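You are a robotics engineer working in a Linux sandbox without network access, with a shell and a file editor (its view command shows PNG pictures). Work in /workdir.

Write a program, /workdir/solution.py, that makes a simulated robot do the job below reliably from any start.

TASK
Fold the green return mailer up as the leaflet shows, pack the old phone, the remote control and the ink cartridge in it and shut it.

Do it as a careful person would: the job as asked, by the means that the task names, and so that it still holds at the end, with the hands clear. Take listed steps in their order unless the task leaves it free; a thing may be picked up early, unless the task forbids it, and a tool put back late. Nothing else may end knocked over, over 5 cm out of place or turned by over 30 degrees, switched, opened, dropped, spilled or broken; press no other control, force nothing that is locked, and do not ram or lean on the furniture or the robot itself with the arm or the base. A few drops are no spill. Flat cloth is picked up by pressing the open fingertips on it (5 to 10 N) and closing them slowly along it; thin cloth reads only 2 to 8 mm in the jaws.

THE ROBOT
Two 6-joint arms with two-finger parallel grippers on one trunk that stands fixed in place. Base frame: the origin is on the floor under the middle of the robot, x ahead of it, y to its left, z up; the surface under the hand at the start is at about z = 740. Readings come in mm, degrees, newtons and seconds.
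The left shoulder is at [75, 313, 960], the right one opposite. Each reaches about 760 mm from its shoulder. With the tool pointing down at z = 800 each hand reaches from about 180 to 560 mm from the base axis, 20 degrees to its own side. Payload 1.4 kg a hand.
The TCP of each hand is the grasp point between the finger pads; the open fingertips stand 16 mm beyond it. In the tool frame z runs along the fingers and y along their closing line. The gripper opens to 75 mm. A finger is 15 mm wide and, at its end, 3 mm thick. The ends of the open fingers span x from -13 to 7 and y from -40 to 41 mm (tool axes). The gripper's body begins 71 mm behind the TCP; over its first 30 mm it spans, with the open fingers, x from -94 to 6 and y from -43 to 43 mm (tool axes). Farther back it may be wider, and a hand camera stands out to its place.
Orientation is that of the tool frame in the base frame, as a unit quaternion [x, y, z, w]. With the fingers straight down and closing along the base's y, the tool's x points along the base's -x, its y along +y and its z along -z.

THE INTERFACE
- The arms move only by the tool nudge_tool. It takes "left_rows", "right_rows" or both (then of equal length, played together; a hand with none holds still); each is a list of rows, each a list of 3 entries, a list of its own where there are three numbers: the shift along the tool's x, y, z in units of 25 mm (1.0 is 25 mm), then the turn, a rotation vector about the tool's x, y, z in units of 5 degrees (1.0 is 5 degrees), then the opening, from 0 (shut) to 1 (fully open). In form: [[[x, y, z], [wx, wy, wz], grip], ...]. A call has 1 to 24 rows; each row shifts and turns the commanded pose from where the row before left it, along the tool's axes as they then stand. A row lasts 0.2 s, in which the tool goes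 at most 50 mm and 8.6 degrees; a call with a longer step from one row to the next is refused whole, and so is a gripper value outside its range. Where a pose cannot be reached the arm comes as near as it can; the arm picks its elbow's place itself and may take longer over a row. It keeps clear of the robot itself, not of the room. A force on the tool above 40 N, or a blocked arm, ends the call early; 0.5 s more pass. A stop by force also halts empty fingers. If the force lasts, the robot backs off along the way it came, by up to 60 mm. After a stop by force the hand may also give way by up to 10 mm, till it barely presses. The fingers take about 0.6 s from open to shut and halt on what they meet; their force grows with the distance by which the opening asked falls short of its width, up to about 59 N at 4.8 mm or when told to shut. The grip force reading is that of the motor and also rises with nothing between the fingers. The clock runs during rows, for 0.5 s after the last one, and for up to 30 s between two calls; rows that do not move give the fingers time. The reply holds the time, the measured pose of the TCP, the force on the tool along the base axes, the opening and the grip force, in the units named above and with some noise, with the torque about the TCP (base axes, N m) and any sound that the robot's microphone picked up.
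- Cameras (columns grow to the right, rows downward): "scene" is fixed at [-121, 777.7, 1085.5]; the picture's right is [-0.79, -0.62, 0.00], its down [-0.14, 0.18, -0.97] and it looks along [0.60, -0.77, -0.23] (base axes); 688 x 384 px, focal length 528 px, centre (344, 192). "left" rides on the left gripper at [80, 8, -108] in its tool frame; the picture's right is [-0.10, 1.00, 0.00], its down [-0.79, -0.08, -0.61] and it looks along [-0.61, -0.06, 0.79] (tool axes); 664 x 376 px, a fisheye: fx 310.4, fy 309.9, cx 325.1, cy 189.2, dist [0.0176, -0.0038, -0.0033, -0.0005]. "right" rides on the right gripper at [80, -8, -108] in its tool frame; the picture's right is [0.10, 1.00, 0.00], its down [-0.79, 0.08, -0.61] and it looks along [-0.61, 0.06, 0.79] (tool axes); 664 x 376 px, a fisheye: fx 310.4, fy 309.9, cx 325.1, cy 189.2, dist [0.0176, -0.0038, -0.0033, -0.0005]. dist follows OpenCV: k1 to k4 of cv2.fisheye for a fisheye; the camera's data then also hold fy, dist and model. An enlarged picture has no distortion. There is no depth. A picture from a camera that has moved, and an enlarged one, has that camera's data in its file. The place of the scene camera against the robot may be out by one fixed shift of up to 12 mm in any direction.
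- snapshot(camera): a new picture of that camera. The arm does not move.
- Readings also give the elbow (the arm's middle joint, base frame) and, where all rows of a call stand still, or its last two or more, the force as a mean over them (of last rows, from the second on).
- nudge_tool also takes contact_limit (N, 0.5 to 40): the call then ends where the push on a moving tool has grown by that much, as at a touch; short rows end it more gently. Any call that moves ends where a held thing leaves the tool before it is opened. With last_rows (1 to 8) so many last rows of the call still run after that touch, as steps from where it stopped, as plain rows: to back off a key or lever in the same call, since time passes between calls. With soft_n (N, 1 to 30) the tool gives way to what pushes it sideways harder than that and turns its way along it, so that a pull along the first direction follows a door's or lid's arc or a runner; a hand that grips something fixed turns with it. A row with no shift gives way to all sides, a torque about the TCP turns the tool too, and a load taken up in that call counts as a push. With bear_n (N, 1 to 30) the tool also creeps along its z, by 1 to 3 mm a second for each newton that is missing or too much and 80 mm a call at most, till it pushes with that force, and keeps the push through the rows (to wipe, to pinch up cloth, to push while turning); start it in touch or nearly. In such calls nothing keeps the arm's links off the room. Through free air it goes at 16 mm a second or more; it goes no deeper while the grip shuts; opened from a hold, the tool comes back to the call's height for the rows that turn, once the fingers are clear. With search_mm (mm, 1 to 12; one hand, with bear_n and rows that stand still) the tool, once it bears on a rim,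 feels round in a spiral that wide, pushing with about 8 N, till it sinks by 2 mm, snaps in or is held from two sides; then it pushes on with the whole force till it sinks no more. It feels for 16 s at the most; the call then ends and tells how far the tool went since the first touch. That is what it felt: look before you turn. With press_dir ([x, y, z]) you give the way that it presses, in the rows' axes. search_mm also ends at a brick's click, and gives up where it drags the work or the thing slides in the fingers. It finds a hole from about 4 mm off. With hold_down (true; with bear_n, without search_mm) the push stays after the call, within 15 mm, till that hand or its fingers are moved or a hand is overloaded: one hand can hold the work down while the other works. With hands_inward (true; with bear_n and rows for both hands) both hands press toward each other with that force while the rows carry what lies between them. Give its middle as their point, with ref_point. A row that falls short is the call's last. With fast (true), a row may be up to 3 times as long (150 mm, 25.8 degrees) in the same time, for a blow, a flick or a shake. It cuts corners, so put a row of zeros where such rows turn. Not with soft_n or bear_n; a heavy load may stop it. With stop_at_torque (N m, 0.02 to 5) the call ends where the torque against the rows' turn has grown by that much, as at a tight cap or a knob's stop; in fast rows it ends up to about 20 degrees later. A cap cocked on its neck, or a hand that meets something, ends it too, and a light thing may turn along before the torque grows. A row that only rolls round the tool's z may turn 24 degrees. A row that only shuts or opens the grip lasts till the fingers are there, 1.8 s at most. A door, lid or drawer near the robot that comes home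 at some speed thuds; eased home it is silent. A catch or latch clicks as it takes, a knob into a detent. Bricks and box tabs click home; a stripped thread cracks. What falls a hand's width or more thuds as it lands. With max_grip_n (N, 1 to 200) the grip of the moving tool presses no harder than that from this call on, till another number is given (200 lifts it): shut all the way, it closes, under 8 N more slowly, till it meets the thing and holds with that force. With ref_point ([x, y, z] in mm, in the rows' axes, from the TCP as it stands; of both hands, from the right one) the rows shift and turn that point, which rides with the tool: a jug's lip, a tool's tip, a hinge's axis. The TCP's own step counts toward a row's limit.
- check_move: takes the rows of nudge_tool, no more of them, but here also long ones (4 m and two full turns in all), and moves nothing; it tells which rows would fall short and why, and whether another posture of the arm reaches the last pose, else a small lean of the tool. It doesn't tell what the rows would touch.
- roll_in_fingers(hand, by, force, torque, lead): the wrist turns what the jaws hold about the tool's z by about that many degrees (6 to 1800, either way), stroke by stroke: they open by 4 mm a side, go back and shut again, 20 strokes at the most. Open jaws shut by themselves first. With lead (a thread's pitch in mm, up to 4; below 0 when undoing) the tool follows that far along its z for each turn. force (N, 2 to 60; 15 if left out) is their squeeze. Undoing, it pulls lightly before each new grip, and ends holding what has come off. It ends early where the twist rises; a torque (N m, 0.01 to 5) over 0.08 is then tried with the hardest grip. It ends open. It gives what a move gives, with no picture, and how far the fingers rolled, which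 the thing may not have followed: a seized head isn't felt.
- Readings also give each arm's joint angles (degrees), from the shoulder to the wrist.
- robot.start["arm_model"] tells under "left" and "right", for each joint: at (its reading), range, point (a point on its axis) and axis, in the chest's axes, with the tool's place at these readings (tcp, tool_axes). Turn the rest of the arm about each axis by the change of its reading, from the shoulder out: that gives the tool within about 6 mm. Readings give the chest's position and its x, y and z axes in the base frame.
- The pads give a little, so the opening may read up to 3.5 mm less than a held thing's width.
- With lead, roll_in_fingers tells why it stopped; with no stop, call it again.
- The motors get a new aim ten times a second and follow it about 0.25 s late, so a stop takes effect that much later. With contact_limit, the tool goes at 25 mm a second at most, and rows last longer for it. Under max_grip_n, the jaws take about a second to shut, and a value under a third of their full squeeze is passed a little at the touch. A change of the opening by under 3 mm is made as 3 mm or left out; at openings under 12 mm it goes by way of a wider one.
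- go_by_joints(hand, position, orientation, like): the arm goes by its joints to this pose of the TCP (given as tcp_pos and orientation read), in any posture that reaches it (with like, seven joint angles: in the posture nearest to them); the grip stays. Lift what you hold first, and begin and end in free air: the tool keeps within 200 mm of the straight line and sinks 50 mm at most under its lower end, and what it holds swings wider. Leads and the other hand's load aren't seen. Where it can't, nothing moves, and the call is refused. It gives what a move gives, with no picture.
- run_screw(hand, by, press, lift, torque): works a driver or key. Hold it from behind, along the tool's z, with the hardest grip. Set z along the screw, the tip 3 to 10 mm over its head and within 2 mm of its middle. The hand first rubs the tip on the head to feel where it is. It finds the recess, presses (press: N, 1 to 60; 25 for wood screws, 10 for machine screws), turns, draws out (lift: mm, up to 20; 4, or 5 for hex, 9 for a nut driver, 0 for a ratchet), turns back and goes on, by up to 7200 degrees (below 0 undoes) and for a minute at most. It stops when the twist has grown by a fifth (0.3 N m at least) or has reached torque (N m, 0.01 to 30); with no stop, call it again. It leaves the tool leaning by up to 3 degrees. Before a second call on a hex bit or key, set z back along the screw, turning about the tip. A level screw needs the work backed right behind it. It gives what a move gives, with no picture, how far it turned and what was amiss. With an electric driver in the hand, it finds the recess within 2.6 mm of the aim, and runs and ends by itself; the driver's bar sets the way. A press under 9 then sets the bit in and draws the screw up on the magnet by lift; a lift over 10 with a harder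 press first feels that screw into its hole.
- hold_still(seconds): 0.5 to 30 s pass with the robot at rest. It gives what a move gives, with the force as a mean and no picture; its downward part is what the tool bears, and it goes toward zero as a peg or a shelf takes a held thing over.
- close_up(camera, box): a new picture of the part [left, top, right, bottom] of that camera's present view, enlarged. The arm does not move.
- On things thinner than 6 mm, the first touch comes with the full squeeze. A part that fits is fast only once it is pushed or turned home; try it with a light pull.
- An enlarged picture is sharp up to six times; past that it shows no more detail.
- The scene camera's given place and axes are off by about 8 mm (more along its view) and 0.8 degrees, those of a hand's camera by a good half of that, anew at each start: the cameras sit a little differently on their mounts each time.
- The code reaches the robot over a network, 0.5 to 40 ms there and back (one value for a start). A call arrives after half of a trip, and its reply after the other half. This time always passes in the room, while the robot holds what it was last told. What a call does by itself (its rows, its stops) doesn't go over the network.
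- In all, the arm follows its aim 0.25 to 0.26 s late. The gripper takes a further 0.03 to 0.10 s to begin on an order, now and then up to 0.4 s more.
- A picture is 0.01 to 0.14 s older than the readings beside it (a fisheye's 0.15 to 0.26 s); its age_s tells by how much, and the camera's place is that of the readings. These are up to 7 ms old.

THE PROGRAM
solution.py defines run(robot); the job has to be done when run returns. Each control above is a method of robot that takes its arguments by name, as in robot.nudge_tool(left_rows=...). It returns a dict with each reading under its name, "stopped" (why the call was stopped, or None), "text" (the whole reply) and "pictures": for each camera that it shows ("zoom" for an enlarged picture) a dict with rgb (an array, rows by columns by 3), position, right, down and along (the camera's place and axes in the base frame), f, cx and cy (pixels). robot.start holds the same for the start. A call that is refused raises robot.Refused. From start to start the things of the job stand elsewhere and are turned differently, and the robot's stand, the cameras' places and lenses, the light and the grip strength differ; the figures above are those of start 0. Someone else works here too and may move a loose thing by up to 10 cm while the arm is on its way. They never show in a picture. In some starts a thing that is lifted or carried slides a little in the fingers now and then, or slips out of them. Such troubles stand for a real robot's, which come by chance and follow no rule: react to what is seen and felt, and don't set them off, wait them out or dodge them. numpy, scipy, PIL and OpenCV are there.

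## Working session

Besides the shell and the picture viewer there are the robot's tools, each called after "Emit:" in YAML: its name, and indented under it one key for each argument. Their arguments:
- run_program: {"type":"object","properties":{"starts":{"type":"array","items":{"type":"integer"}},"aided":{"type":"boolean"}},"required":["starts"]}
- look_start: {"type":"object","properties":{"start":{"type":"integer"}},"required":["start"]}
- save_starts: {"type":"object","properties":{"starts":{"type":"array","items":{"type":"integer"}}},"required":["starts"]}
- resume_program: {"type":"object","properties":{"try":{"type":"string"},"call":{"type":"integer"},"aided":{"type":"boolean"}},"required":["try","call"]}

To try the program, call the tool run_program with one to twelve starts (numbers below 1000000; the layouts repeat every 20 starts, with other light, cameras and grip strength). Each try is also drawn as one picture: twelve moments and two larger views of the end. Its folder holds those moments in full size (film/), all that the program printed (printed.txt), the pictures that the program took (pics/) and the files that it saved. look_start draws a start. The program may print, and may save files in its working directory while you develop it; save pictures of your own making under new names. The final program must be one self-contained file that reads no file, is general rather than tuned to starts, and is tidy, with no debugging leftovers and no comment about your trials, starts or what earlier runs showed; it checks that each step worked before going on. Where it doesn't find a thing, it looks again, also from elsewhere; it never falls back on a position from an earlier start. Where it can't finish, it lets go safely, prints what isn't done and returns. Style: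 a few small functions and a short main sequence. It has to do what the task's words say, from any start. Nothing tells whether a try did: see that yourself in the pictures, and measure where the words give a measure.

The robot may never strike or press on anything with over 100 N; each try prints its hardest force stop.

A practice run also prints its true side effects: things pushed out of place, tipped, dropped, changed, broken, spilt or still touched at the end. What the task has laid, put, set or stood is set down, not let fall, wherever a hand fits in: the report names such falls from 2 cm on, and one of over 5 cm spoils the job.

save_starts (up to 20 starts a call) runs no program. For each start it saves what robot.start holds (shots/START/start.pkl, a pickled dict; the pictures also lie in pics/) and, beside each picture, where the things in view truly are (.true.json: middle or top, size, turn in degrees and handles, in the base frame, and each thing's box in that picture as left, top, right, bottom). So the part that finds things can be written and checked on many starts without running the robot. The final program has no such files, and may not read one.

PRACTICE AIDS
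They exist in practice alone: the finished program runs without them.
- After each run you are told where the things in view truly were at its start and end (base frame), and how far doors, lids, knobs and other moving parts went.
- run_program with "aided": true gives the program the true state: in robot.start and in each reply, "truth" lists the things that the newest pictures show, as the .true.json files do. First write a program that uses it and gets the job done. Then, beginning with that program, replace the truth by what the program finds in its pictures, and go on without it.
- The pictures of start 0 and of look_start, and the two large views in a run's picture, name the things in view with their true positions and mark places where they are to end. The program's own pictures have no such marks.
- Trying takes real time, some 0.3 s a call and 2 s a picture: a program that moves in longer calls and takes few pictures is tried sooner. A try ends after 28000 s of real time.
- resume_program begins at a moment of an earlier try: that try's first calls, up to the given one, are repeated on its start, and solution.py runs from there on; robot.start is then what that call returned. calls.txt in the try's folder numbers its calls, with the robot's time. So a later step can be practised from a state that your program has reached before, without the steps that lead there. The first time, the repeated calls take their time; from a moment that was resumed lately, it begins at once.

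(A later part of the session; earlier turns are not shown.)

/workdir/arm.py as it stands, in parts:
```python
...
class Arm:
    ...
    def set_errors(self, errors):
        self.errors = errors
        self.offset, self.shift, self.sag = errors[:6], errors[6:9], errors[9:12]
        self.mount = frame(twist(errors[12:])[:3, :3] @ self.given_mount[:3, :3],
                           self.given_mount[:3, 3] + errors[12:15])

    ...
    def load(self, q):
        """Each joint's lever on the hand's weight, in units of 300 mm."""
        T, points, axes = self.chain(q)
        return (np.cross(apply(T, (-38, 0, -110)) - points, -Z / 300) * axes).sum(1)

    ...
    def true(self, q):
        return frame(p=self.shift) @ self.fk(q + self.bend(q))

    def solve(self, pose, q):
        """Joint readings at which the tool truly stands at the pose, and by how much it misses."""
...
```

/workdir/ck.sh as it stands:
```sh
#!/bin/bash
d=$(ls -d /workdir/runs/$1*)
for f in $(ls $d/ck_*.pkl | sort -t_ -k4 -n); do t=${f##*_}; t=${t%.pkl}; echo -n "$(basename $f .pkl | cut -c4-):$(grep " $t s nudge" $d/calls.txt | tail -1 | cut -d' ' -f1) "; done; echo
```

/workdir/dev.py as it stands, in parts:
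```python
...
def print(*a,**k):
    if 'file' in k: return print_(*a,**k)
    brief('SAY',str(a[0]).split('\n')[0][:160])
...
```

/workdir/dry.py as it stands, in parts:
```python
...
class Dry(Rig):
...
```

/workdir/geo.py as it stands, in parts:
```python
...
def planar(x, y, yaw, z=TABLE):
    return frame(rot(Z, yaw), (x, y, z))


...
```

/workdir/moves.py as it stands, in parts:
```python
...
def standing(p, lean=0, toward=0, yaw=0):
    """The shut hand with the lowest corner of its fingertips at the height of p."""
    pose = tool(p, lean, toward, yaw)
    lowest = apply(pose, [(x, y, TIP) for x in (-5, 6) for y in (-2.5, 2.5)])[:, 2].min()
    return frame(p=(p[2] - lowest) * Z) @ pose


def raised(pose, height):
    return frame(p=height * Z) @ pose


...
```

```bash
cd /workdir && cat geo.py spot.py dev.py; cat t16.py dry.py
```

```text
import contextlib
import itertools
import re

import cv2
import numpy as np
from scipy.spatial.transform import Rotation

# ---------------------------------------------------------------- geometry

X, Y, Z = np.eye(3)
DOWN = np.diag([-1.0, 1.0, -1.0])
TABLE = 740.0
HANDS = ("left", "right")
SIDE = {"left": 1, "right": -1}


class Failed(Exception):
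    """A step did not work and cannot be put right."""


def check(condition, trouble):
    if not condition:
        raise Failed(trouble)


def unit(v):
    v = np.asarray(v, float)
    return v / np.linalg.norm(v)


def rot(axis, degrees):
    return cv2.Rodrigues(unit(axis) * np.radians(degrees))[0]


def rotvec(R):
    return np.degrees(Rotation.from_matrix(R).as_rotvec())


def frame(R=np.eye(3), p=(0, 0, 0)):
    T = np.eye(4)
    T[:3, :3], T[:3, 3] = R, p
    return T


def inv(T):
    return frame(T[:3, :3].T, -T[:3, :3].T @ T[:3, 3])


def apply(T, points):
    return np.asarray(points, float) @ T[:3, :3].T + T[:3, 3]


def hinge(point, axis, degrees):
    R = rot(axis, degrees)
    return frame(R, point - R @ np.asarray(point, float))


def twist(x):
    return frame(Rotation.from_rotvec(np.radians(x[3:6])).as_matrix(), x[:3])


def gap(A, B):
    """Shift and turn that lead from pose A to pose B, in the outer frame."""
    return np.r_[B[:3, 3] - A[:3, 3], rotvec(B[:3, :3] @ A[:3, :3].T)]


def blend(A, B, t):
    d = gap(A, B) * t
    return frame(twist(d)[:3, :3] @ A[:3, :3], A[:3, 3] + d[:3])


def planar(x, y, yaw, z=TABLE):
    return frame(rot(Z, yaw), (x, y, z))


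def heading(T):
    return np.degrees(np.arctan2(T[1, 0], T[0, 0]))


def square(axes):
    u, _, vt = np.linalg.svd(np.array(axes, float).T)
    return u @ vt


def minimise(misses, x, soft, rounds):
    """Gauss-Newton that discounts misses beyond `soft`: the best x, its misses and its covariance."""
    x = np.array(x, float)
    for _ in range(rounds):
        r = misses(x)
        J = np.array([(misses(x + d) - r) / 0.01 for d in 0.01 * np.eye(len(x))]).T
        for _ in range(4):
            weighted = J.T / (1 + (r / soft) ** 2)
            step = -np.linalg.solve(weighted @ J, weighted @ r)
            x, r = x + step, r + J @ step
    return x, misses(x), np.linalg.inv(weighted @ J)

from tray import *
# ------------------------------------------------------- finding the things

THICK = 16.0
WOOD, BLACK = (130, 110, 80), (35, 35, 35)
LOOKS = {  # each top as rectangles: from and to along it, from and to across it, colour
    "old phone": [(-51, 51, -22, 22, BLACK), (-48, -6, -18, 18, (105, 105, 100)), (9, 42, -17, 17, (95, 105, 85)),
                  (-2, 5, -17, -6, (130, 35, 30)), (-2, 5, -4, 4, (140, 140, 140)), (-2, 5, 6, 17, (40, 100, 50))],
    "remote control": [(-55, 55, -19, 19, (100, 98, 97)), (12, 35, -7, 7, (45, 45, 45)), (16, 31, -11, 11, (45, 45, 45)),
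                       *[(u, u + 7, v, v + 7, (40, 40, 40)) for u in (-42, -30, -18, -6) for v in (-14, -4, 7)],
                       (20, 27, -3, 4, (135, 135, 135)), (44, 53, 4, 13, (140, 35, 30))],
    "ink cartridge": [(-36, 36, -24, 24, (180, 172, 162)), (-27, -12, -14, 14, (125, 120, 115)), (36, 41, -2, 18, BLACK),
                      (-3, 9, -16, 16, (115, 110, 105)), (14, 33, -21, 21, (30, 120, 145))]}


def tones(rgb):
    """Brightness and two tints, as logarithms, so that the light only shifts them."""
    return np.log(np.float32(rgb) + 6) @ np.float32([[0.33, 1, 0], [0.33, -1, -1.5], [0.33, 0, 1.5]])


def portrait(thing, places, sides=(0, 0)):
    """The tones at places on and round a thing whose sides show by that much, and which places count."""
    canvas, (*_, length, _, width, body) = np.full((160, 160, 3), WOOD, np.float32), LOOKS[thing][0]
    for shift in np.linspace(0, sides, 12).round().astype(int):
        cv2.rectangle(canvas, 80 + shift[::-1] - (width, length), 79 + shift[::-1] + (width, length), np.multiply(body, 0.7), -1)
    for u0, u1, v0, v1, colour in LOOKS[thing]:
        canvas[80 + u0:80 + u1, 80 + v0:80 + v1] = colour
    counts = np.all(np.abs(places) <= np.add(LOOKS[thing][0][1:4:2], 8), axis=-1)
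    return sample(cv2.GaussianBlur(tones(canvas), (0, 0), 2.5), places[..., ::-1] + 79.5), np.float32(counts)


def grid(length, width, step):
    return np.moveaxis(np.mgrid[-length:length + 1:step, -width:width + 1:step], 0, 2).astype(float)


def view(picture, pose, places, reach=15):
    """The tones that a picture shows at places in a pose's plane, less their mean, and whether it shows them."""
    if "tones" not in picture:
        picture["tones"] = tones(cv2.GaussianBlur(picture["rgb"], (0, 0), 1))
    points = apply(picture["into"] @ pose, places @ np.eye(2, 3))
    pixels = project(picture, points)
    seen = sample(picture["clear"], pixels) * (points[..., 2] > 0)
    return centred(sample(picture["tones"], pixels), seen, reach), seen


def centred(patch, seen, reach=15):
    """A patch less its mean nearby, which takes out shadows and sheen."""
    mean = cv2.blur(patch * seen[..., None], (reach, reach)) / (cv2.blur(seen, (reach, reach))[..., None] + 1e-3)
    return (patch - mean) * seen[..., None]


def likeness(picture, thing, start):
    """How much the picture looks like the thing at the best pose near the given x, y and heading, and that pose."""
    places = grid(*np.add(LOOKS[thing][0][1:4:2], 7), 2)
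    eye = inv(picture["into"] @ planar(*start))[:3, 3]
    model = portrait(thing, places, THICK * eye[:2] / eye[2])[0]

    def score(x):
        patch, seen = view(picture, planar(*x, TABLE + THICK), places)
        a, b = cv2.GaussianBlur(patch, (0, 0), 1), centred(model, seen)
        return 2 * np.sum(a * b) / (np.sum(a * a + b * b) + 1) * min(1, seen.mean() + 0.2)

    x = climb(score, start, (3, 1))
    return score(x), x


def sightings(picture, thing, edge):
    """The places in a picture that look most like the thing, each with its likeness."""
    top, seen = view(picture, planar(0, 0, 0, TABLE + THICK), CELLS, 41)
    fit = ((cv2.blur(seen, (11, 11)) > 0.85) & (CELLS[..., 1] < edge))[15:-15, 15:-15]
    best = []
    for angle in range(0, 360, 20):
        model, counts = portrait(thing, grid(15 * CELL, 15 * CELL, CELL) @ rot(Z, angle)[:2, :2])
        match = np.nan_to_num(cv2.matchTemplate(top, model, cv2.TM_CCOEFF_NORMED, mask=counts), posinf=0) * fit
        i, j = np.unravel_index(match.argmax(), match.shape)
        best.append((match[i, j], *CELLS[i + 15, j + 15], angle))
    return [likeness(picture, thing, start[1:]) for start in sorted(best)[-4:]]


def find(rig, pictures, thing, near=None):
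    """The pose of a thing if the pictures show it; a pose where it is expected is tried too."""
    tried = [sighting for picture in pictures for sighting in sightings(picture, thing, rig.edge)]
    if near is not None:
        tried.append(likeness(pictures[0], thing, (*near[:2, 3], heading(near))))
    score, x = max(tried, key=lambda sighting: sighting[0])
    return planar(*x) if score > 0.6 else None
import pickle, glob, os, time, traceback, sys
np.set_printoptions(precision=1, suppress=True, linewidth=220)
def log(*a):
    with open('log.txt','a') as f: print(*a,file=f)
def brief(*a):
    log('##',*a)
import builtins;print_=builtins.print
SHORT={'front wall':'F','back wall':'B','lid':'Lid','tuck flap':'Tuck'}
PART={'front':'F','back':'B','lid':'Lid','tuck':'Tuck'}
for _h in HANDS:
    for _t,_p,_k in(('front ear','front ear','fe'),('back ear','back ear','be'),('outer wall','outer','o'),('wall top','top','t'),('inner wall','inner','i'),('lid wing','wing','w')):
        SHORT[_h+' '+_t]=PART[_h+' '+_p]=_h[0]+_k
def I(v): return '['+' '.join('%d'%round(x) for x in v)+']'
def absorb(rig,reply):
    T=rig.__dict__.setdefault('truth',{})
    for x in reply.get('truth',[]):
        k=x['name'].replace('green return mailer ','')
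        if k in SHORT: T[SHORT[k]]=x['now']
        elif k=='green return mailer': T['box']=(*x['centre'],x['yaw']+90,x['tilt'])
        elif k in('old phone','remote control','ink cartridge'): T[k.split()[-1][:4]]=(*x['centre'],x['yaw']+90,x.get('tilt',0))
def changes(rig):
    old=rig.__dict__.setdefault('old',{});ch=[]
    for k,a in rig.__dict__.get('truth',{}).items():
        if np.abs(np.array(a)-np.array(old.get(k,0))).max()>1.5: ch.append('%s=%s'%(k,I(a) if np.ndim(a) else '%.0f'%a));old[k]=a
    return ' '.join(ch)
def who():
    f=sys._getframe(2);n=[]
    while f:
        c=f.f_code.co_name
        if c not in('play','move','_logged','_track','<module>','run','trial','attempt','go','bear','<lambda>','_survey','send','hold') and f.f_globals is globals(): n.append(c)
        f=f.f_back
    return '<'.join(n[:2])
_send=Rig.send
def _logged(rig,rows,**o):
    try: return _send(rig,rows,**o)
    finally:
        if 'reply' not in rig.__dict__: return
        absorb(rig,rig.reply);s=''
        for h in rows:
            a=rig[h];d=inv(rig.box)[:3,:3]@gap(a.goal,a.pose)[:3]
            s+=' %s%s o%s w%.1f'%(h[0].upper(),I(apply(inv(rig.box)@a.pose,TIP*Z)),I(d),a.width)+(' f%s'%I(a.force) if np.abs(a.push).max()>7 else '')
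        snd=[str(v) for k,v in rig.reply.items() if 'sound' in k or 'hear' in k]
        log('%.0f'%rig.reply['time_s'],who()+s,changes(rig),*snd)
        t=[l[:90] for l in rig.reply['text'].split('\n') if ('stopped' in l and 'held thing' not in l) or 'out of reach' in l]
        if t: brief('!',who(),t)
Rig.send=_logged
_reh=Rig.rehearse
def _rehearsed(rig,orders):
    before={h:[p[0,3] for p,_ in o] for h,o in orders.items()};r=_reh(rig,orders)
    d=max(p[0,3]-x for h,o in orders.items() for (p,_),x in zip(o,before[h]))
    if d>0: log('%.0f'%rig.reply['time_s'] if 'reply' in rig.__dict__ else 0,'shy',d)
    return r
Rig.rehearse=_rehearsed
_look=Rig.look
def _looked(rig,name):
    snap=rig.robot.snapshot
    class R:
        def snapshot(s,**k):
            r=snap(**k);absorb(rig,r);return r
        def __getattr__(s,k): return getattr(rob,k)
    rob,rig.robot=rig.robot,R()
    try: p=_look(rig,name)
    finally: rig.robot=rob
    p['truth']=dict(rig.__dict__.get('truth',{}));rig.__dict__.setdefault('pics',[]).append(p);return p
Rig.look=_looked
def dump(rig,tag,**more):
    rig.n=rig.__dict__.get('n',0)+1
    pics=[{k:v for k,v in p.items() if k!='colours'} for p in rig.__dict__.pop('pics',[])]
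    pickle.dump(dict(pics=pics,box=rig.box,angle=dict(rig.angle),off=rig.__dict__.get('off'),**more),open('d%02d_%s.pkl'%(rig.n,tag),'wb'))
def truebox(rig):
    b=rig.truth.get('box');return planar(b[0],b[1],b[3]) if b else rig.box
def mark(rig,name):
    rig.hold()
    d={k:v for k,v in rig.__dict__.items() if k not in('robot','arms','pics')}
    pickle.dump((d,{h:rig[h].__dict__ for h in HANDS}),open('ck_%s_%.1f.pkl'%(name,rig.reply['time_s']),'wb'))
def restore(robot):
    best=None
    for f in sorted(glob.glob('/workdir/runs/*/ck_*.pkl'),reverse=True):
        if abs(float(f.split('_')[-1][:-4])-robot.start['time_s'])<0.15 and os.path.getsize(f)>0:
            d,arms=pickle.load(open(f,'rb'))
            e=sum(np.abs(np.array(d['reply'][h+'_tcp_pos'])-robot.start[h+'_tcp_pos']).sum() for h in HANDS)
            if best is None or e<best[0]-0.3: best=(e,f,d,arms)
    e,f,d,arms=best;log('restored',f,e)
    rig=Rig.__new__(Rig);rig.creased=set();rig.__dict__.update(d);rig.robot=robot;rig.arms={}
    for h in HANDS:
        rig.arms[h]=Arm.__new__(Arm);rig[h].__dict__.update(arms[h]);rig[h].sent=rig[h].__dict__.get('sent',rig[h].command)
    return rig
_fit=fit_mailer
def fit_mailer(*a,**k):
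    r=_fit(*a,**k);fit_mailer.q=r[2];return r
_track=track
def track(rig,hands=HANDS,worked=()):
    before=(rig.box,dict(rig.angle))
    try: _track(rig,hands,worked)
    finally:
        e=gap(rig.__dict__.get('off',np.eye(4))@truebox(rig),rig.box)
        T=rig.__dict__.get('truth',{})
        ang=' '.join('%s=%.0f/%.0f'%(PART[k],a,T.get(PART[k],np.nan)) for k,a in rig.angle.items() if k in worked or abs(a-T.get(PART[k],a))>4)
        brief('%.0f'%rig.reply['time_s'],who(),I([*rig.box[:2,3],heading(rig.box)]),'e%.1f,%.1f,%.1f q%.2f'%(*e[[0,1,5]],fit_mailer.q),ang)
        dump(rig,'track',before=before,worked=list(worked))
    if len(hands)==2: mark(rig,'t%d'%rig.n)
_cal=calibrate
def calibrate(*a):
    r=_cal(*a);calibrate.m=r[1];calibrate.n=len(a[1]);return r
_survey=survey
def survey(rig,views):
    try: r=_survey(rig,views)
    except Exception: dump(rig,'survey');raise
    rig.off=rig.box@inv(truebox(rig));m=calibrate.m
    brief('survey n%d'%calibrate.n,I([*rig.box[:2,3],heading(rig.box)]),'off',gap(truebox(rig),rig.box)[[0,1,5]],'max %.1f rms %.2f'%(np.abs(m).max(),m[36:].std()),'tips',np.abs(m[-8:]).max().round(1))
    rig.pics=r;dump(rig,'survey',arms={h:rig[h].__dict__ for h in HANDS});mark(rig,'s%d'%rig.n);return r
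_plan=plan
def plan(rig,p):
    g=_plan(rig,p);brief('plan',g[0][:2,3],g[1][:2,3],round(heading(g[1])),'edge',rig.edge);return g
_find=find;_like=likeness
def likeness(*a):
    r=_like(*a);likeness.all.append(r[0]);return r
def find(rig,pics,thing,near=None):
    likeness.all=[];p=_find(rig,pics,thing,near);T=rig.truth;k=thing.split()[-1][:4];o=''
    if p is not None and k in T: e=gap(rig.off@planar(*T[k][:2],T[k][3]),p);o='%s e%.0f,%.0f,%.0f'%(I(p[:2,3]),*e[[0,1,5]])
    brief('things',len(pics),k,'%.2f'%max(likeness.all),o)
    if p is None: rig.pics=[{k:v for k,v in p.items() if k!='tones'} for p in pics];dump(rig,'things',edge=rig.edge)
    rig.pics=[];return p
def print(*a,**k):
    if 'file' in k: return print_(*a,**k)
    brief('SAY',str(a[0]).split('\n')[0][:160])
def scene(rig,p=(0,0,40),size=160):
    c=rig.scene
    P=apply(inv(camera_pose(c)),apply(rig.box,p));x,y=project(c,P);w=size/P[2]*c['f']
    rig.robot.close_up(camera='scene',box=[int(max(0,x-w*1.4)),int(max(0,y-w)),int(min(688,x+w*1.4)),int(min(384,y+w))])
def run(robot):
    try:
        if robot.start['time_s']>1: rig=restore(robot)
        else: rig=Rig(robot);rig.scene={k:v for k,v in robot.start['pictures']['scene'].items() if k!='rgb'};absorb(rig,robot.start)
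        trial(rig);brief('END',rig.truth and {k:round(v) for k,v in rig.truth.items() if np.ndim(v)==0})
    except (Failed,robot.Refused) as e: brief('FAILED',str(e)[:200],[(f.name,f.lineno) for f in traceback.extract_tb(e.__traceback__)[2:5]])
    except Exception as e: brief(traceback.format_exc()[-700:])
from dry import *
r=Dry(planar(360,0,0));arm=r['left']
d,arms=pickle.load(open('runs/087_start133/ck_t22_1009.3.pkl','rb'));arm.set_errors(arms['left']['errors'])
for yaw in (-60,-90,-105):
  for x in (744,779):
    top=np.array([x,264,750.]);out=-3;print(yaw,x,end=' ')
    for lean in (35,40,45,50,55):
        T=standing(top,lean,out+180,out+yaw);q,m=arm.solve(T,arm.aim);q2,m2=arm.solve(raised(T,70),arm.aim)
        print(lean,'(%.0f %.0f m%.0f j6 %.0f low%.0f)'%(q[2],q2[2],m,q[5],apply(T,PARTS)[:10,2].min()-740),end=' ')
    print()
from lid import *
import lid,things,tray,fold,table,moves,pickle,glob
PARTS=np.array([(95,0,-115),(108,0,-115),(95,12,-104),(95,-12,-104),(-94,43,-60),(-94,-43,-60),(-94,43,-100),(-94,-43,-100),(6,43,-66),(6,-43,-66),(6,40,16),(6,-40,16)],float)
S=pickle.load(open('shots/5/start.pkl','rb'))
class Bot:
    Refused=KeyError
    def hold_still(self,seconds): pass
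class Dry(Rig):
    def __init__(s,box,err=None):
        s.robot=Bot();s.arms={h:Arm(S,h) for h in HANDS};s.heard=['click'];s.box=box;s.minx=999;s.latched=set();s.creased=set();s.edge=400
        s.angle={'front':82,'tuck':68,'lid':0}
        for h in HANDS:
            a=s[h];s.angle.update({h+' outer':28,h+' inner':35})
            if err is not None: a.set_errors(err[h])
            a.q=a.solve(lookout(s,h),a.home)[0];a.relax()
    def send(s,rows,**o):
        for h,r in rows.items():
            a=s[h];a.q=a.aim;a.width=max(2,a.grip*75)
            for T,_ in r:
                p=apply(T,PARTS);m=(p[:,2]>795)&(p[:,2]<870)
                if m.any(): s.minx=min(s.minx,p[m,0].min())
        s.heard=['click']
    def anchor(s,h): s[h].relax()
    def settle(s,*a,**k): pass
for m in (lid,things,tray,fold,table,moves): m.check=lambda *a:None;m.track=lambda *a,**k:None
lid.make_room=lambda r:None
things.hover=lambda rig,name,thing,spot,grasp:(approach(rig,1,**{name:raised(grasp(spot),60)}),spot)[1]
def test(op,x,y,yaw=0,err=None):
    r=Dry(planar(x,y,yaw),err)
    try: op(r);park(r,*HANDS)
    except Failed as e:
        import traceback;r.why=str(e)+' '+str([(f.name,f.lineno) for f in traceback.extract_tb(e.__traceback__)[2:-2]]);return 'X',r
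    return ('p' if r.minx<175 else '.'),r
def tab(name,op,xs=(325,340,355,370,385),ys=(-110,-75,-35,0,40),why=True):
    R=[[test(op,x,y) for x in xs] for y in ys]
    print(name.ljust(10),' | '.join(''.join(c for c,_ in row) for row in R),flush=True)
    if why:
        seen=set()
        for row in R:
            for c,r in row:
                if c=='X' and (k:=r.why.split('] ',1)[1]) not in seen: seen.add(k);print('     ',r.box[:2,3],r.why)
```

```bash
cd /workdir && cat table.py lid.py
```

```text
from moves import *
# ---------------------------------------------------- the table and the blank

HIGH_VIEWS = [((300, 220, 950), 0, 0, 0), ((350, 200, 940), 25, 180, 0), ((330, 70, 930), 15, 150, -20)]
LOW_VIEWS = [((290, 130, 900), 0, 0, 0), ((250, 120, 810), 25, 90, -20), ((400, 100, 820), 20, 0, -80),
             ((330, 20, 830), 25, 150, -30), ((380, 130, 800), 15, -90, 30), ((260, 50, 850), 10, 180, -100),
             ((400, 130, 860), 30, 60, -60)]
CELL = 4
CELLS = np.dstack(np.meshgrid(np.arange(100, 900, CELL), np.arange(-600, 600, CELL), indexing="ij"))


def tour(rig, name, views):
    """Pictures of one hand from its lookout and from the given poses."""
    s, pictures = SIDE[name], [rig.look(name)]
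    for (x, y, z), lean, toward, yaw in views:
        try:
            rig.move(speed=40, **{name: tool((x, s * y, z), lean, s * toward, s * yaw)})
        except Failed:
            continue
        rig.hold(1)
        pictures.append(rig.look(name))
    park(rig, name)
    return pictures


def survey(rig, views):
    """Calibrate both arms on pictures of the flat blank, and so find it; gives the pictures."""
    for _ in range(3):
        park(rig, *HANDS)
        tours = {name: tour(rig, name, views) for name in HANDS}
        pictures, good = tours["left"] + tours["right"], []
        for picture in pictures:
            box = fit_mailer([picture], rig.box, {}, anywhere=True)[0]
            picture["blank"], picture["spread"], picture["edges"] = fit_blank(picture, picture["into"] @ box)
            if picture["edges"] > 80:
                good.append(picture)
                rig.box = box
        if len(good) > 0.7 * len(pictures):
            tips = {name: (tours[name][0], finger_tips(tours[name], rig[name])) for name in HANDS}
            for name in HANDS:
                rig[name].clear = cv2.erode(np.float32(never_dark(tours[name]) > 0.7), np.ones((9, 9)))
            rig.box, misses = calibrate(rig, good, tips, rig.box)
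            if np.mean(np.abs(misses) > 5) < 0.03:
                for name, (picture, *_) in tours.items():
                    if picture["edges"] > 80:
                        rig[name].trim = picture["blank"] @ inv(rig.box) @ rig.camera(picture)
                return [dict(p, into=inv(rig.camera(p)), clear=rig[p["hand"]].clear) for p in pictures]
    raise Failed("the flat mailer was not found")


def from_above(pictures, height):
    """The mean colours that the pictures show on the cells of a level plane, and which cells are seen at all."""
    sums, counts = 0, 0
    for picture in pictures:
        points = apply(picture["into"], np.dstack([CELLS, np.full(CELLS.shape[:2], TABLE + height)]))
        pixels = project(picture, points)
        seen = (sample(picture["clear"], pixels) > 0.99) & (points[..., 2] > 0)
        sums, counts = sums + sample(colours(picture), pixels) * seen[..., None], counts + seen
    return sums / np.maximum(counts, 1)[..., None], counts > 0


def footprint(box, margin):
    """The cells that the flat blank covers, with a margin."""
    corners = (apply(box, np.c_[OUTLINE, 0 * OUTLINE[:, 0]])[:, :2] - CELLS[0, 0]) / CELL
    outside = cv2.fillPoly(np.ones(CELLS.shape[:2], np.uint8), [np.round(corners[:, ::-1]).astype(np.int32)], 0)
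    return cv2.distanceTransform(outside, cv2.DIST_L2, 3) * CELL <= margin


def plan(rig, pictures):
    """Note the table's left edge, and choose free places for the blank in good reach: a straight one and a turned one."""
    top, seen = from_above(pictures, 0)
    wood = np.where(seen & ~footprint(rig.box, 8), top[..., 1], 1)
    x, y = CELLS[:, 0, 0], CELLS[0, :, 1]
    taken = (wood < 0.4) & (x > 285)[:, None]
    table = np.percentile(wood[(x > 280) & (x < 700)], 60, axis=0)
    rig.edge = y[np.cumsum((table - 0.85) * (y > 150)).argmax()]

    def cost(place):
        box = planar(*place)
        room = footprint(box, 8)
        for spot in apply(box, [(u, s * v, 0) for u, v in ((0, 262), (85, 158)) for s in (1, -1)]):
            room |= np.linalg.norm(CELLS - spot[:2], axis=2) < 22
        a, b, _ = place
        return (taken & room).sum() + ((a - 348 + 0.1 * abs(b)) / 5) ** 2 + (b / 20) ** 2 + 3 * max(0, 340 - a)

    straight = min(itertools.product(range(328, 357, 4), range(-88, 41, 8), [0]), key=cost)
    turned = min(itertools.product(range(324, 337, 4), range(-24, 25, 8), (-24, 24)), key=cost)
    return planar(*straight), planar(*turned)


def drag(rig, goal):
    """Draw the flat blank to the goal by two fingertips on its side walls."""
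    def tips(box):
        return {name: standing(apply(box, (25, s * 150, CARD)), yaw=-s * 70) for name, s in SIDE.items()}

    press(rig, 5, **tips(rig.box))
    end = {name: goal @ inv(rig.box) @ rig[name].pose for name in HANDS}
    way = {name: unit(end[name][:3, 3] - rig[name].pose[:3, 3]) for name in HANDS}
    rig.move(speed=8, pushes={name: -5 * Z + 2 * way[name] for name in HANDS},
             **{name: frame(p=3 * way[name]) @ end[name] for name in HANDS})
    rig.settle(*HANDS, within=2.5, tries=4)
    for name in HANDS:
        rig[name].relax()
    rig.hold(2)
    lift(rig, 60, *HANDS)
    rig.box = goal


def stands_at(rig, goal, within):
    off = gap(rig.box, goal)
    return np.linalg.norm(off[:2]) < within and abs(off[5]) < within / 3


def place_blank(rig, goal):
    """Draw the blank to the goal, or near it if something stops it short."""
    within = iter((9, 9, 14, 20, 20))
    attempt(rig, "bringing the blank into place", lambda: stands_at(rig, goal, next(within)), drag, goal)


def lay_out(rig):
    """Find the blank, bring it to a good place and calibrate the arms on it there.

    If it has to stay near the trunk, it is turned for a start, which gives more room at the front wall.
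    """
    rig.move(speed=40, **{name: frame(p=min(0, 280 - rig[name].goal[0, 3]) * X) @ rig[name].goal for name in HANDS})
    straight, turned = plan(rig, survey(rig, HIGH_VIEWS))
    place_blank(rig, straight)
    rig.place = planar(*rig.box[:2, 3], 0)
    if rig.box[0, 3] < 334:
        place_blank(rig, turned)
    survey(rig, LOW_VIEWS)
from things import *
# ---------------------------------------------------------------------- lid

LID_HINGE = np.array([57.4, 0, 74.5])
LID = 109.4


def forward(angle):
    """The direction that has turned from upright toward the front by that angle."""
    return rot(Y, -angle) @ Z


def make_room(rig):
    """Bring the open mailer to where both arms reach its lid and keep away from what stands beside the table."""
    if rig.angle.get("lid", 0) < 20:
        place_tray(rig, 364, np.clip(rig.edge - 345, -85, -35))


def crease_wing(rig, name):
    """While the other hand holds the tuck flap: pinch a wing, turn it with the wrist, and push it on with one finger."""
    make_room(rig)
    s, B, arm = SIDE[name], rig.box, rig[name]
    crease, grasp = np.array([57.4, s * 87, 136]), tool((57.4, s * 135, 136), 62, s * 90, -s * 90)
    finger = np.sign(grasp[0, 1]) * Y

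    def at(angle, width=CARD):
        turned = hinge(crease, s * Z, min(angle, 113)) @ grasp
        tip = apply(hinge(crease, s * Z, angle) @ grasp, TIP * Z)
        return B @ frame(p=tip - apply(turned, TIP * Z + finger * (width - CARD) / 2)) @ turned

    def reached():
        rig.hold(1)
        u, v, _ = apply(inv(B) @ arm.pose, TIP * Z + finger * (arm.width - CARD) / 2) - crease
        return np.degrees(np.arctan2(-u, s * v)) % 360

    pinch(rig, other(name), B @ tool(LID_HINGE + (0, -s * 70, LID + 35), 60, -s * 90, s * 90))
    start = rig.angle.get(name + " wing", 0)
    first = max(start, 28)
    askew = hinge(apply(at(start), TIP * Z), s * Z, first - start) @ at(start)
    approach(rig, 0.55, **{name: askew @ frame(p=-55 * Z)})
    rig.settle(name, within=2, tries=2)
    rig.move(speed=12, **{name: askew})
    rig.move(speed=4, grips={name: 0.15}, **{name: at(first)})
    rig.squeeze(name, 200)
    check(arm.width > 1.2, "the wing is not in the fingers")
    rig.move(speed=12, **{name: [at(angle) for angle in np.linspace(first + 7, 113, 8)]})
    arm.pusher = TIP * Z + finger * 8.5
    rig.move(speed=5, grips={name: 17 / 75}, **{name: at(120, 17)})
    now, share = reached(), 1
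    for _ in range(12):
        rig.move(speed=4, pushes={name: B[:3, :3] @ (share, -s * share / 2, 0)}, **{name: at(min(now + 18, 158), 17)})
        before, now = now, reached()
        if now > 154:
            break
        share = min(1.75, share + 0.25 * (now < before + 8))
    rig.robot.hold_still(seconds=14)
    rig.creased.add(name)
    rig.angle[name + " wing"] = 90
    rig.move(speed=10, pushes={name: 0 * Z}, **{name: [at(angle, 17) for angle in np.linspace(141, 88, 4)]})
    arm.pusher = TIP * Z
    rig.move(speed=15, **{name: arm.goal @ frame(p=-55 * Z)})
    park(rig, name)
    let_go(rig, other(name), 50)


def crease_tuck(rig, name):
    """Pinch the tuck flap and turn it forward with the wrist, while the lid is bent back to add to the angle."""
    s, now = SIDE[name], (rig.angle.get("lid", 0), rig.angle.get("tuck", 0))

    def at(lid, tuck):
        apex = LID_HINGE + s * 20 * Y + LID * forward(lid)
        return rig.box @ hinge(apex, -Y, lid + tuck) @ tool(apex + 52 * Z, 45, s * 90, -s * 90)

    pin(rig, other(name), -25, 93, 35, 12, 77)
    pinch(rig, name, at(*now), 0.7)
    rig[name].pusher = apply(inv(at(0, 0)) @ rig.box, LID_HINGE + s * 20 * Y + LID * Z)
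    rig.move(speed=10, pushes={name: rig.box[:3, :3] @ (1.5, 0, -5)}, **{name: [at(*a) for a in np.linspace(now, (-32, 114), 14)]})
    check(rig[name].width > 1.2, "the tuck flap slipped away")
    rig.robot.hold_still(seconds=12)
    rig.move(speed=12, pushes={name: 0 * Z}, **{name: [at(*a) for a in np.linspace((-32, 114), (8, 62), 8)]})
    rig.angle.update(lid=0, tuck=64)
    let_go(rig, name, 55)
    lift(rig, 40, other(name))


def shut(rig, name):
    """Astride the tuck's crease: bend the tuck in past the front wall, then press the lid down."""
    make_room(rig)
    s, B, reach = SIDE[name], rig.box, 50
    lid, tuck = rig.angle["back"] + rig.angle.get("lid", 0) - 90, rig.angle["tuck"]

    def astride(lid, tuck, width, lean, finger):
        apex = LID_HINGE + (0, s * 10, 0) + LID * forward(lid)
        if finger < 0:
            p = apex + reach * forward(lid + tuck) - 1.4 * forward(lid + tuck + 90)
        else:
            p = apex - reach * forward(lid) - 1.4 * forward(lid + 90)
        corner = (6, finger * s * width / 2, TIP)
        return B @ tool(p, lean, 180, -s * 90, corner) @ hinge(corner, Y, -np.interp(lid, (60, 90), (58, 25)))

    def go(lid, tuck, width, lean, finger, down):
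        rig[name].pusher = np.array([6, (finger > 0) * s * width / 2, TIP])
        rig.move(speed=6, grips={name: width / 75}, pushes={name: -down * Z},
                 **{name: astride(lid, tuck, width, lean, finger)})

    def lean(lid, tuck):
        return np.clip(lid + tuck / 2 - 90, -32, 24)

    inside = lid > 66 and tuck > 75
    first = astride(lid, 90, 75, 3, 1) if inside else astride(lid, tuck, 75, lean(lid, tuck), -1)
    rig.move(speed=35, grips={name: 1}, **{name: [frame(p=B[:3, 1] * s * 50) @ raised(first, 35), raised(first, 20)]})
    rig.move(speed=15, **{name: raised(first, 5)})
    rig.settle(name, within=2, tries=2)
    if not inside:
        go(lid, tuck + 3, 75, lean(lid, tuck), -1, 2)
        way = [(lid + 6, 90), (lid + 12, 100)] if lid < 12 else [(lid + 2, 114)]
        way += [(a, b) for a, b in ((25, 106), (38, 114), (50, 118), (60, 118), (68, 114)) if a > way[-1][0]]
        for lid, tuck in way:
            go(lid, tuck, min(75, 2 * reach * np.cos(np.radians(tuck / 2)) + 2.4), lean(lid, tuck), -1, 3 + 0.5 * (lid > 20))
            check(gap(rig[name].goal, rig[name].pose)[2] < 16, "the lid does not go down")
    B = frame(p=gap(rig[name].goal, rig[name].pose)[:3] * (1, 1, 0)) @ B
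    go(max(lid, 76), 90, 75, 3, 1, 7)
    go(91, 90, 75, -3, 1, 11)
    rig.robot.hold_still(seconds=20)
    rig.angle.update(lid=91, tuck=88)
    lift(rig, 120, name)


def close(rig):
    for name in HANDS:
        wing = name + " wing"
        attempt(rig, "creasing the " + wing, lambda: name in rig.creased and rig.angle[wing] > 62, crease_wing, name, worked=[wing])
    attempt(rig, "creasing the tuck flap", lambda: rig.angle.get("tuck", 0) > 50, crease_tuck, "left", worked=["lid", "tuck"])
    attempt(rig, "shutting the lid", lambda: rig.angle["lid"] > 85, shut, "left", worked=["lid", "tuck"])
    flaps = ["left wing", "right wing", "tuck"]
    track(rig, worked=flaps)
    check(all(rig.angle[part] > 60 for part in flaps), "a flap of the lid is not inside")
```

```bash
cd /workdir && cat > t17.py <<'E'
from dry import *
import json
for n in range(20):
    f=glob.glob('shots/%d/pics/*scene*.true.json'%n)
    if not f: continue
    d=json.load(open(f[0]));d=d if isinstance(d,list) else d.get('things',d)
    s=''
    for x in d:
        if x['name'] in('old phone','remote control','ink cartridge'):
            c=np.array(x['centre']);sh=np.array([60,300*np.sign(c[1])]);r=c[:2]-sh
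            s+=' %s(%d,%d) r%d a%d'%(x['name'][:3],c[0],c[1],np.linalg.norm(r),(x['yaw']+90-np.degrees(np.arctan2(r[1],r[0]))+90)%180-90)
    print(n,s)
r=Dry(planar(360,0,0));arm=r['left']
d,arms=pickle.load(open('runs/087_start133/ck_t22_1009.3.pkl','rb'));arm.set_errors(arms['left']['errors'])
for x in (744,734,724,714,704):
    top=np.array([x,264,756.]);out=-3;print(x,end=' ')
    for lean in (34,38,40,42,44,50):
        T=standing(top,lean,out+180,out);q,m=arm.solve(T,arm.aim);q2,m2=arm.solve(raised(T,20),arm.aim)
        print(lean,'(%.0f %.0f m%.0f)'%(q[2],q2[2],m),end=' ')
    print()
print(arm.range)
E
python3 t17.py; grep -a "cart" runs/087_start133/log.txt | head -20 | cut -c1-200; ./ck.sh 087_start133 | tail -5
```

```text
0  old(619,-201) r567 a35 rem(452,342) r394 a-33 ink(598,289) r538 a5
1  old(602,-239) r545 a83 rem(671,296) r611 a82 ink(573,279) r513 a-50
2  old(601,-368) r545 a44 rem(576,179) r529 a-3 ink(332,256) r275 a39
3  old(653,-357) r595 a-2 rem(652,151) r610 a-50 ink(517,244) r460 a-14
4  old(570,-357) r513 a-67 rem(659,109) r628 a-50 ink(497,125) r470 a49
5  old(527,-242) r470 a18 rem(517,308) r457 a85 ink(599,212) r546 a9
6  old(629,-238) r572 a62 rem(650,249) r592 a-63 ink(526,288) r466 a48
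7  old(537,-281) r477 a-13 rem(474,246) r417 a17 ink(591,260) r532 a79
8  old(430,-414) r387 a2 rem(564,163) r522 a-36 ink(450,211) r400 a-46
9  old(497,-174) r454 a-49 rem(530,267) r471 a-50 ink(656,276) r596 a56
10  old(501,-300) r441 a82 rem(564,98) r542 a-3 ink(600,306) r540 a-16
11  old(651,-279) r591 a67 rem(487,238) r431 a0 ink(611,208) r558 a23
12  old(491,-282) r431 a-56 rem(571,182) r524 a-7 ink(495,278) r435 a-29
13  old(597,-285) r537 a-73 rem(613,179) r566 a24 ink(744,264) r684 a62
14  old(657,-249) r599 a69 rem(639,39) r635 a-87 ink(544,209) r492 a30
15  old(620,-393) r567 a51 rem(630,152) r588 a12 ink(626,258) r567 a14
16  old(514,-398) r464 a50 rem(582,76) r568 a0 ink(478,102) r462 a-67
17  old(526,-250) r468 a-13 rem(490,285) r430 a80 ink(583,250) r525 a-13
18  old(564,-188) r516 a27 rem(485,232) r430 a64 ink(597,147) r558 a12
19  old(610,-220) r555 a76 rem(559,303) r499 a-58 ink(720,293) r660 a77
744 34 (18 11 m35) 38 (18 25 m23) 40 (21 18 m16) 42 (26 21 m9) 44 (13 13 m1) 50 (45 45 m0) 
734 34 (18 5 m27) 38 (20 18 m15) 40 (22 23 m7) 42 (18 13 m0) 44 (34 32 m0) 50 (53 52 m0) 
724 34 (18 30 m20) 38 (19 21 m4) 40 (24 21 m0) 42 (36 35 m0) 44 (44 43 m0) 50 (59 59 m0) 
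714 34 (18 24 m12) 38 (28 25 m0) 40 (38 37 m0) 42 (46 45 m0) 44 (51 51 m0) 50 (64 64 m0) 
704 34 (13 14 m2) 38 (40 39 m0) 40 (47 46 m0) 42 (53 52 m0) 44 (58 57 m0) 50 (69 69 m0) 
[[-148.  173.]
 [ -88.  118.]
 [   2.  175.]
 [ -88.   88.]
 [   2.  178.]
 [-118.  118.]]
1 lay_out L[-60 134 195] o[0 0 0] w75.1 R[-61 -112 219] o[0 -2 0] w75.1 box=[357 -55 741 18 0] phon=[597 -285 748 -72 0] cont=[613 179 748 192 0] cart=[744 264 748 239 0]
## things 2 cart 0.29 
## things 2 cart 0.78 [758 265] e12,4,-1
## things 2 cart 0.29 
## things 2 cart 0.79 [759 265] e13,4,-0
## things 2 cart 0.29 
## things 2 cart 0.77 [759 265] e13,4,-1
## things 1 cart 0.86 [744 265] e-2,4,-2
## things 1 cart 0.26 
## SAY packing the ink cartridge: the ink cartridge is not where it was seen
## things 2 cart 0.29 
## things 2 cart 0.78 [759 265] e13,4,-1
## things 1 cart 0.86 [744 264] e-2,3,-2
## things 1 cart 0.29 
## SAY packing the ink cartridge: the ink cartridge is not where it was seen
## things 2 cart 0.29 
## things 2 cart 0.78 [759 265] e13,4,-1
## things 1 cart 0.87 [744 265] e-2,4,-2
## things 1 cart 0.27 
## SAY packing the ink cartridge: the ink cartridge is not where it was seen
s1_34.2:42 t2_60.1:79 s3_125.3:148 t4_155.8:195 t5_178.1:228 t6_271.0:306 t7_330.5:368 t8_392.8:434 t9_444.7:473 t10_496.9:514 t11_562.1:590 t12_629.6:668 t15_760.3:802 t18_848.1:893 t20_928.3:977 t22_1009.3:1063 t25_1063.0:1120 t28_1115.1:1175 t31_1167.8:1230 t34_1221.5:1285 t37_1275.7:1340 t39_1316.0:1387 t42_1370.5:1444 t45_1424.1:1499 t48_1476.2:1554 t51_1529.1:1609 
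```

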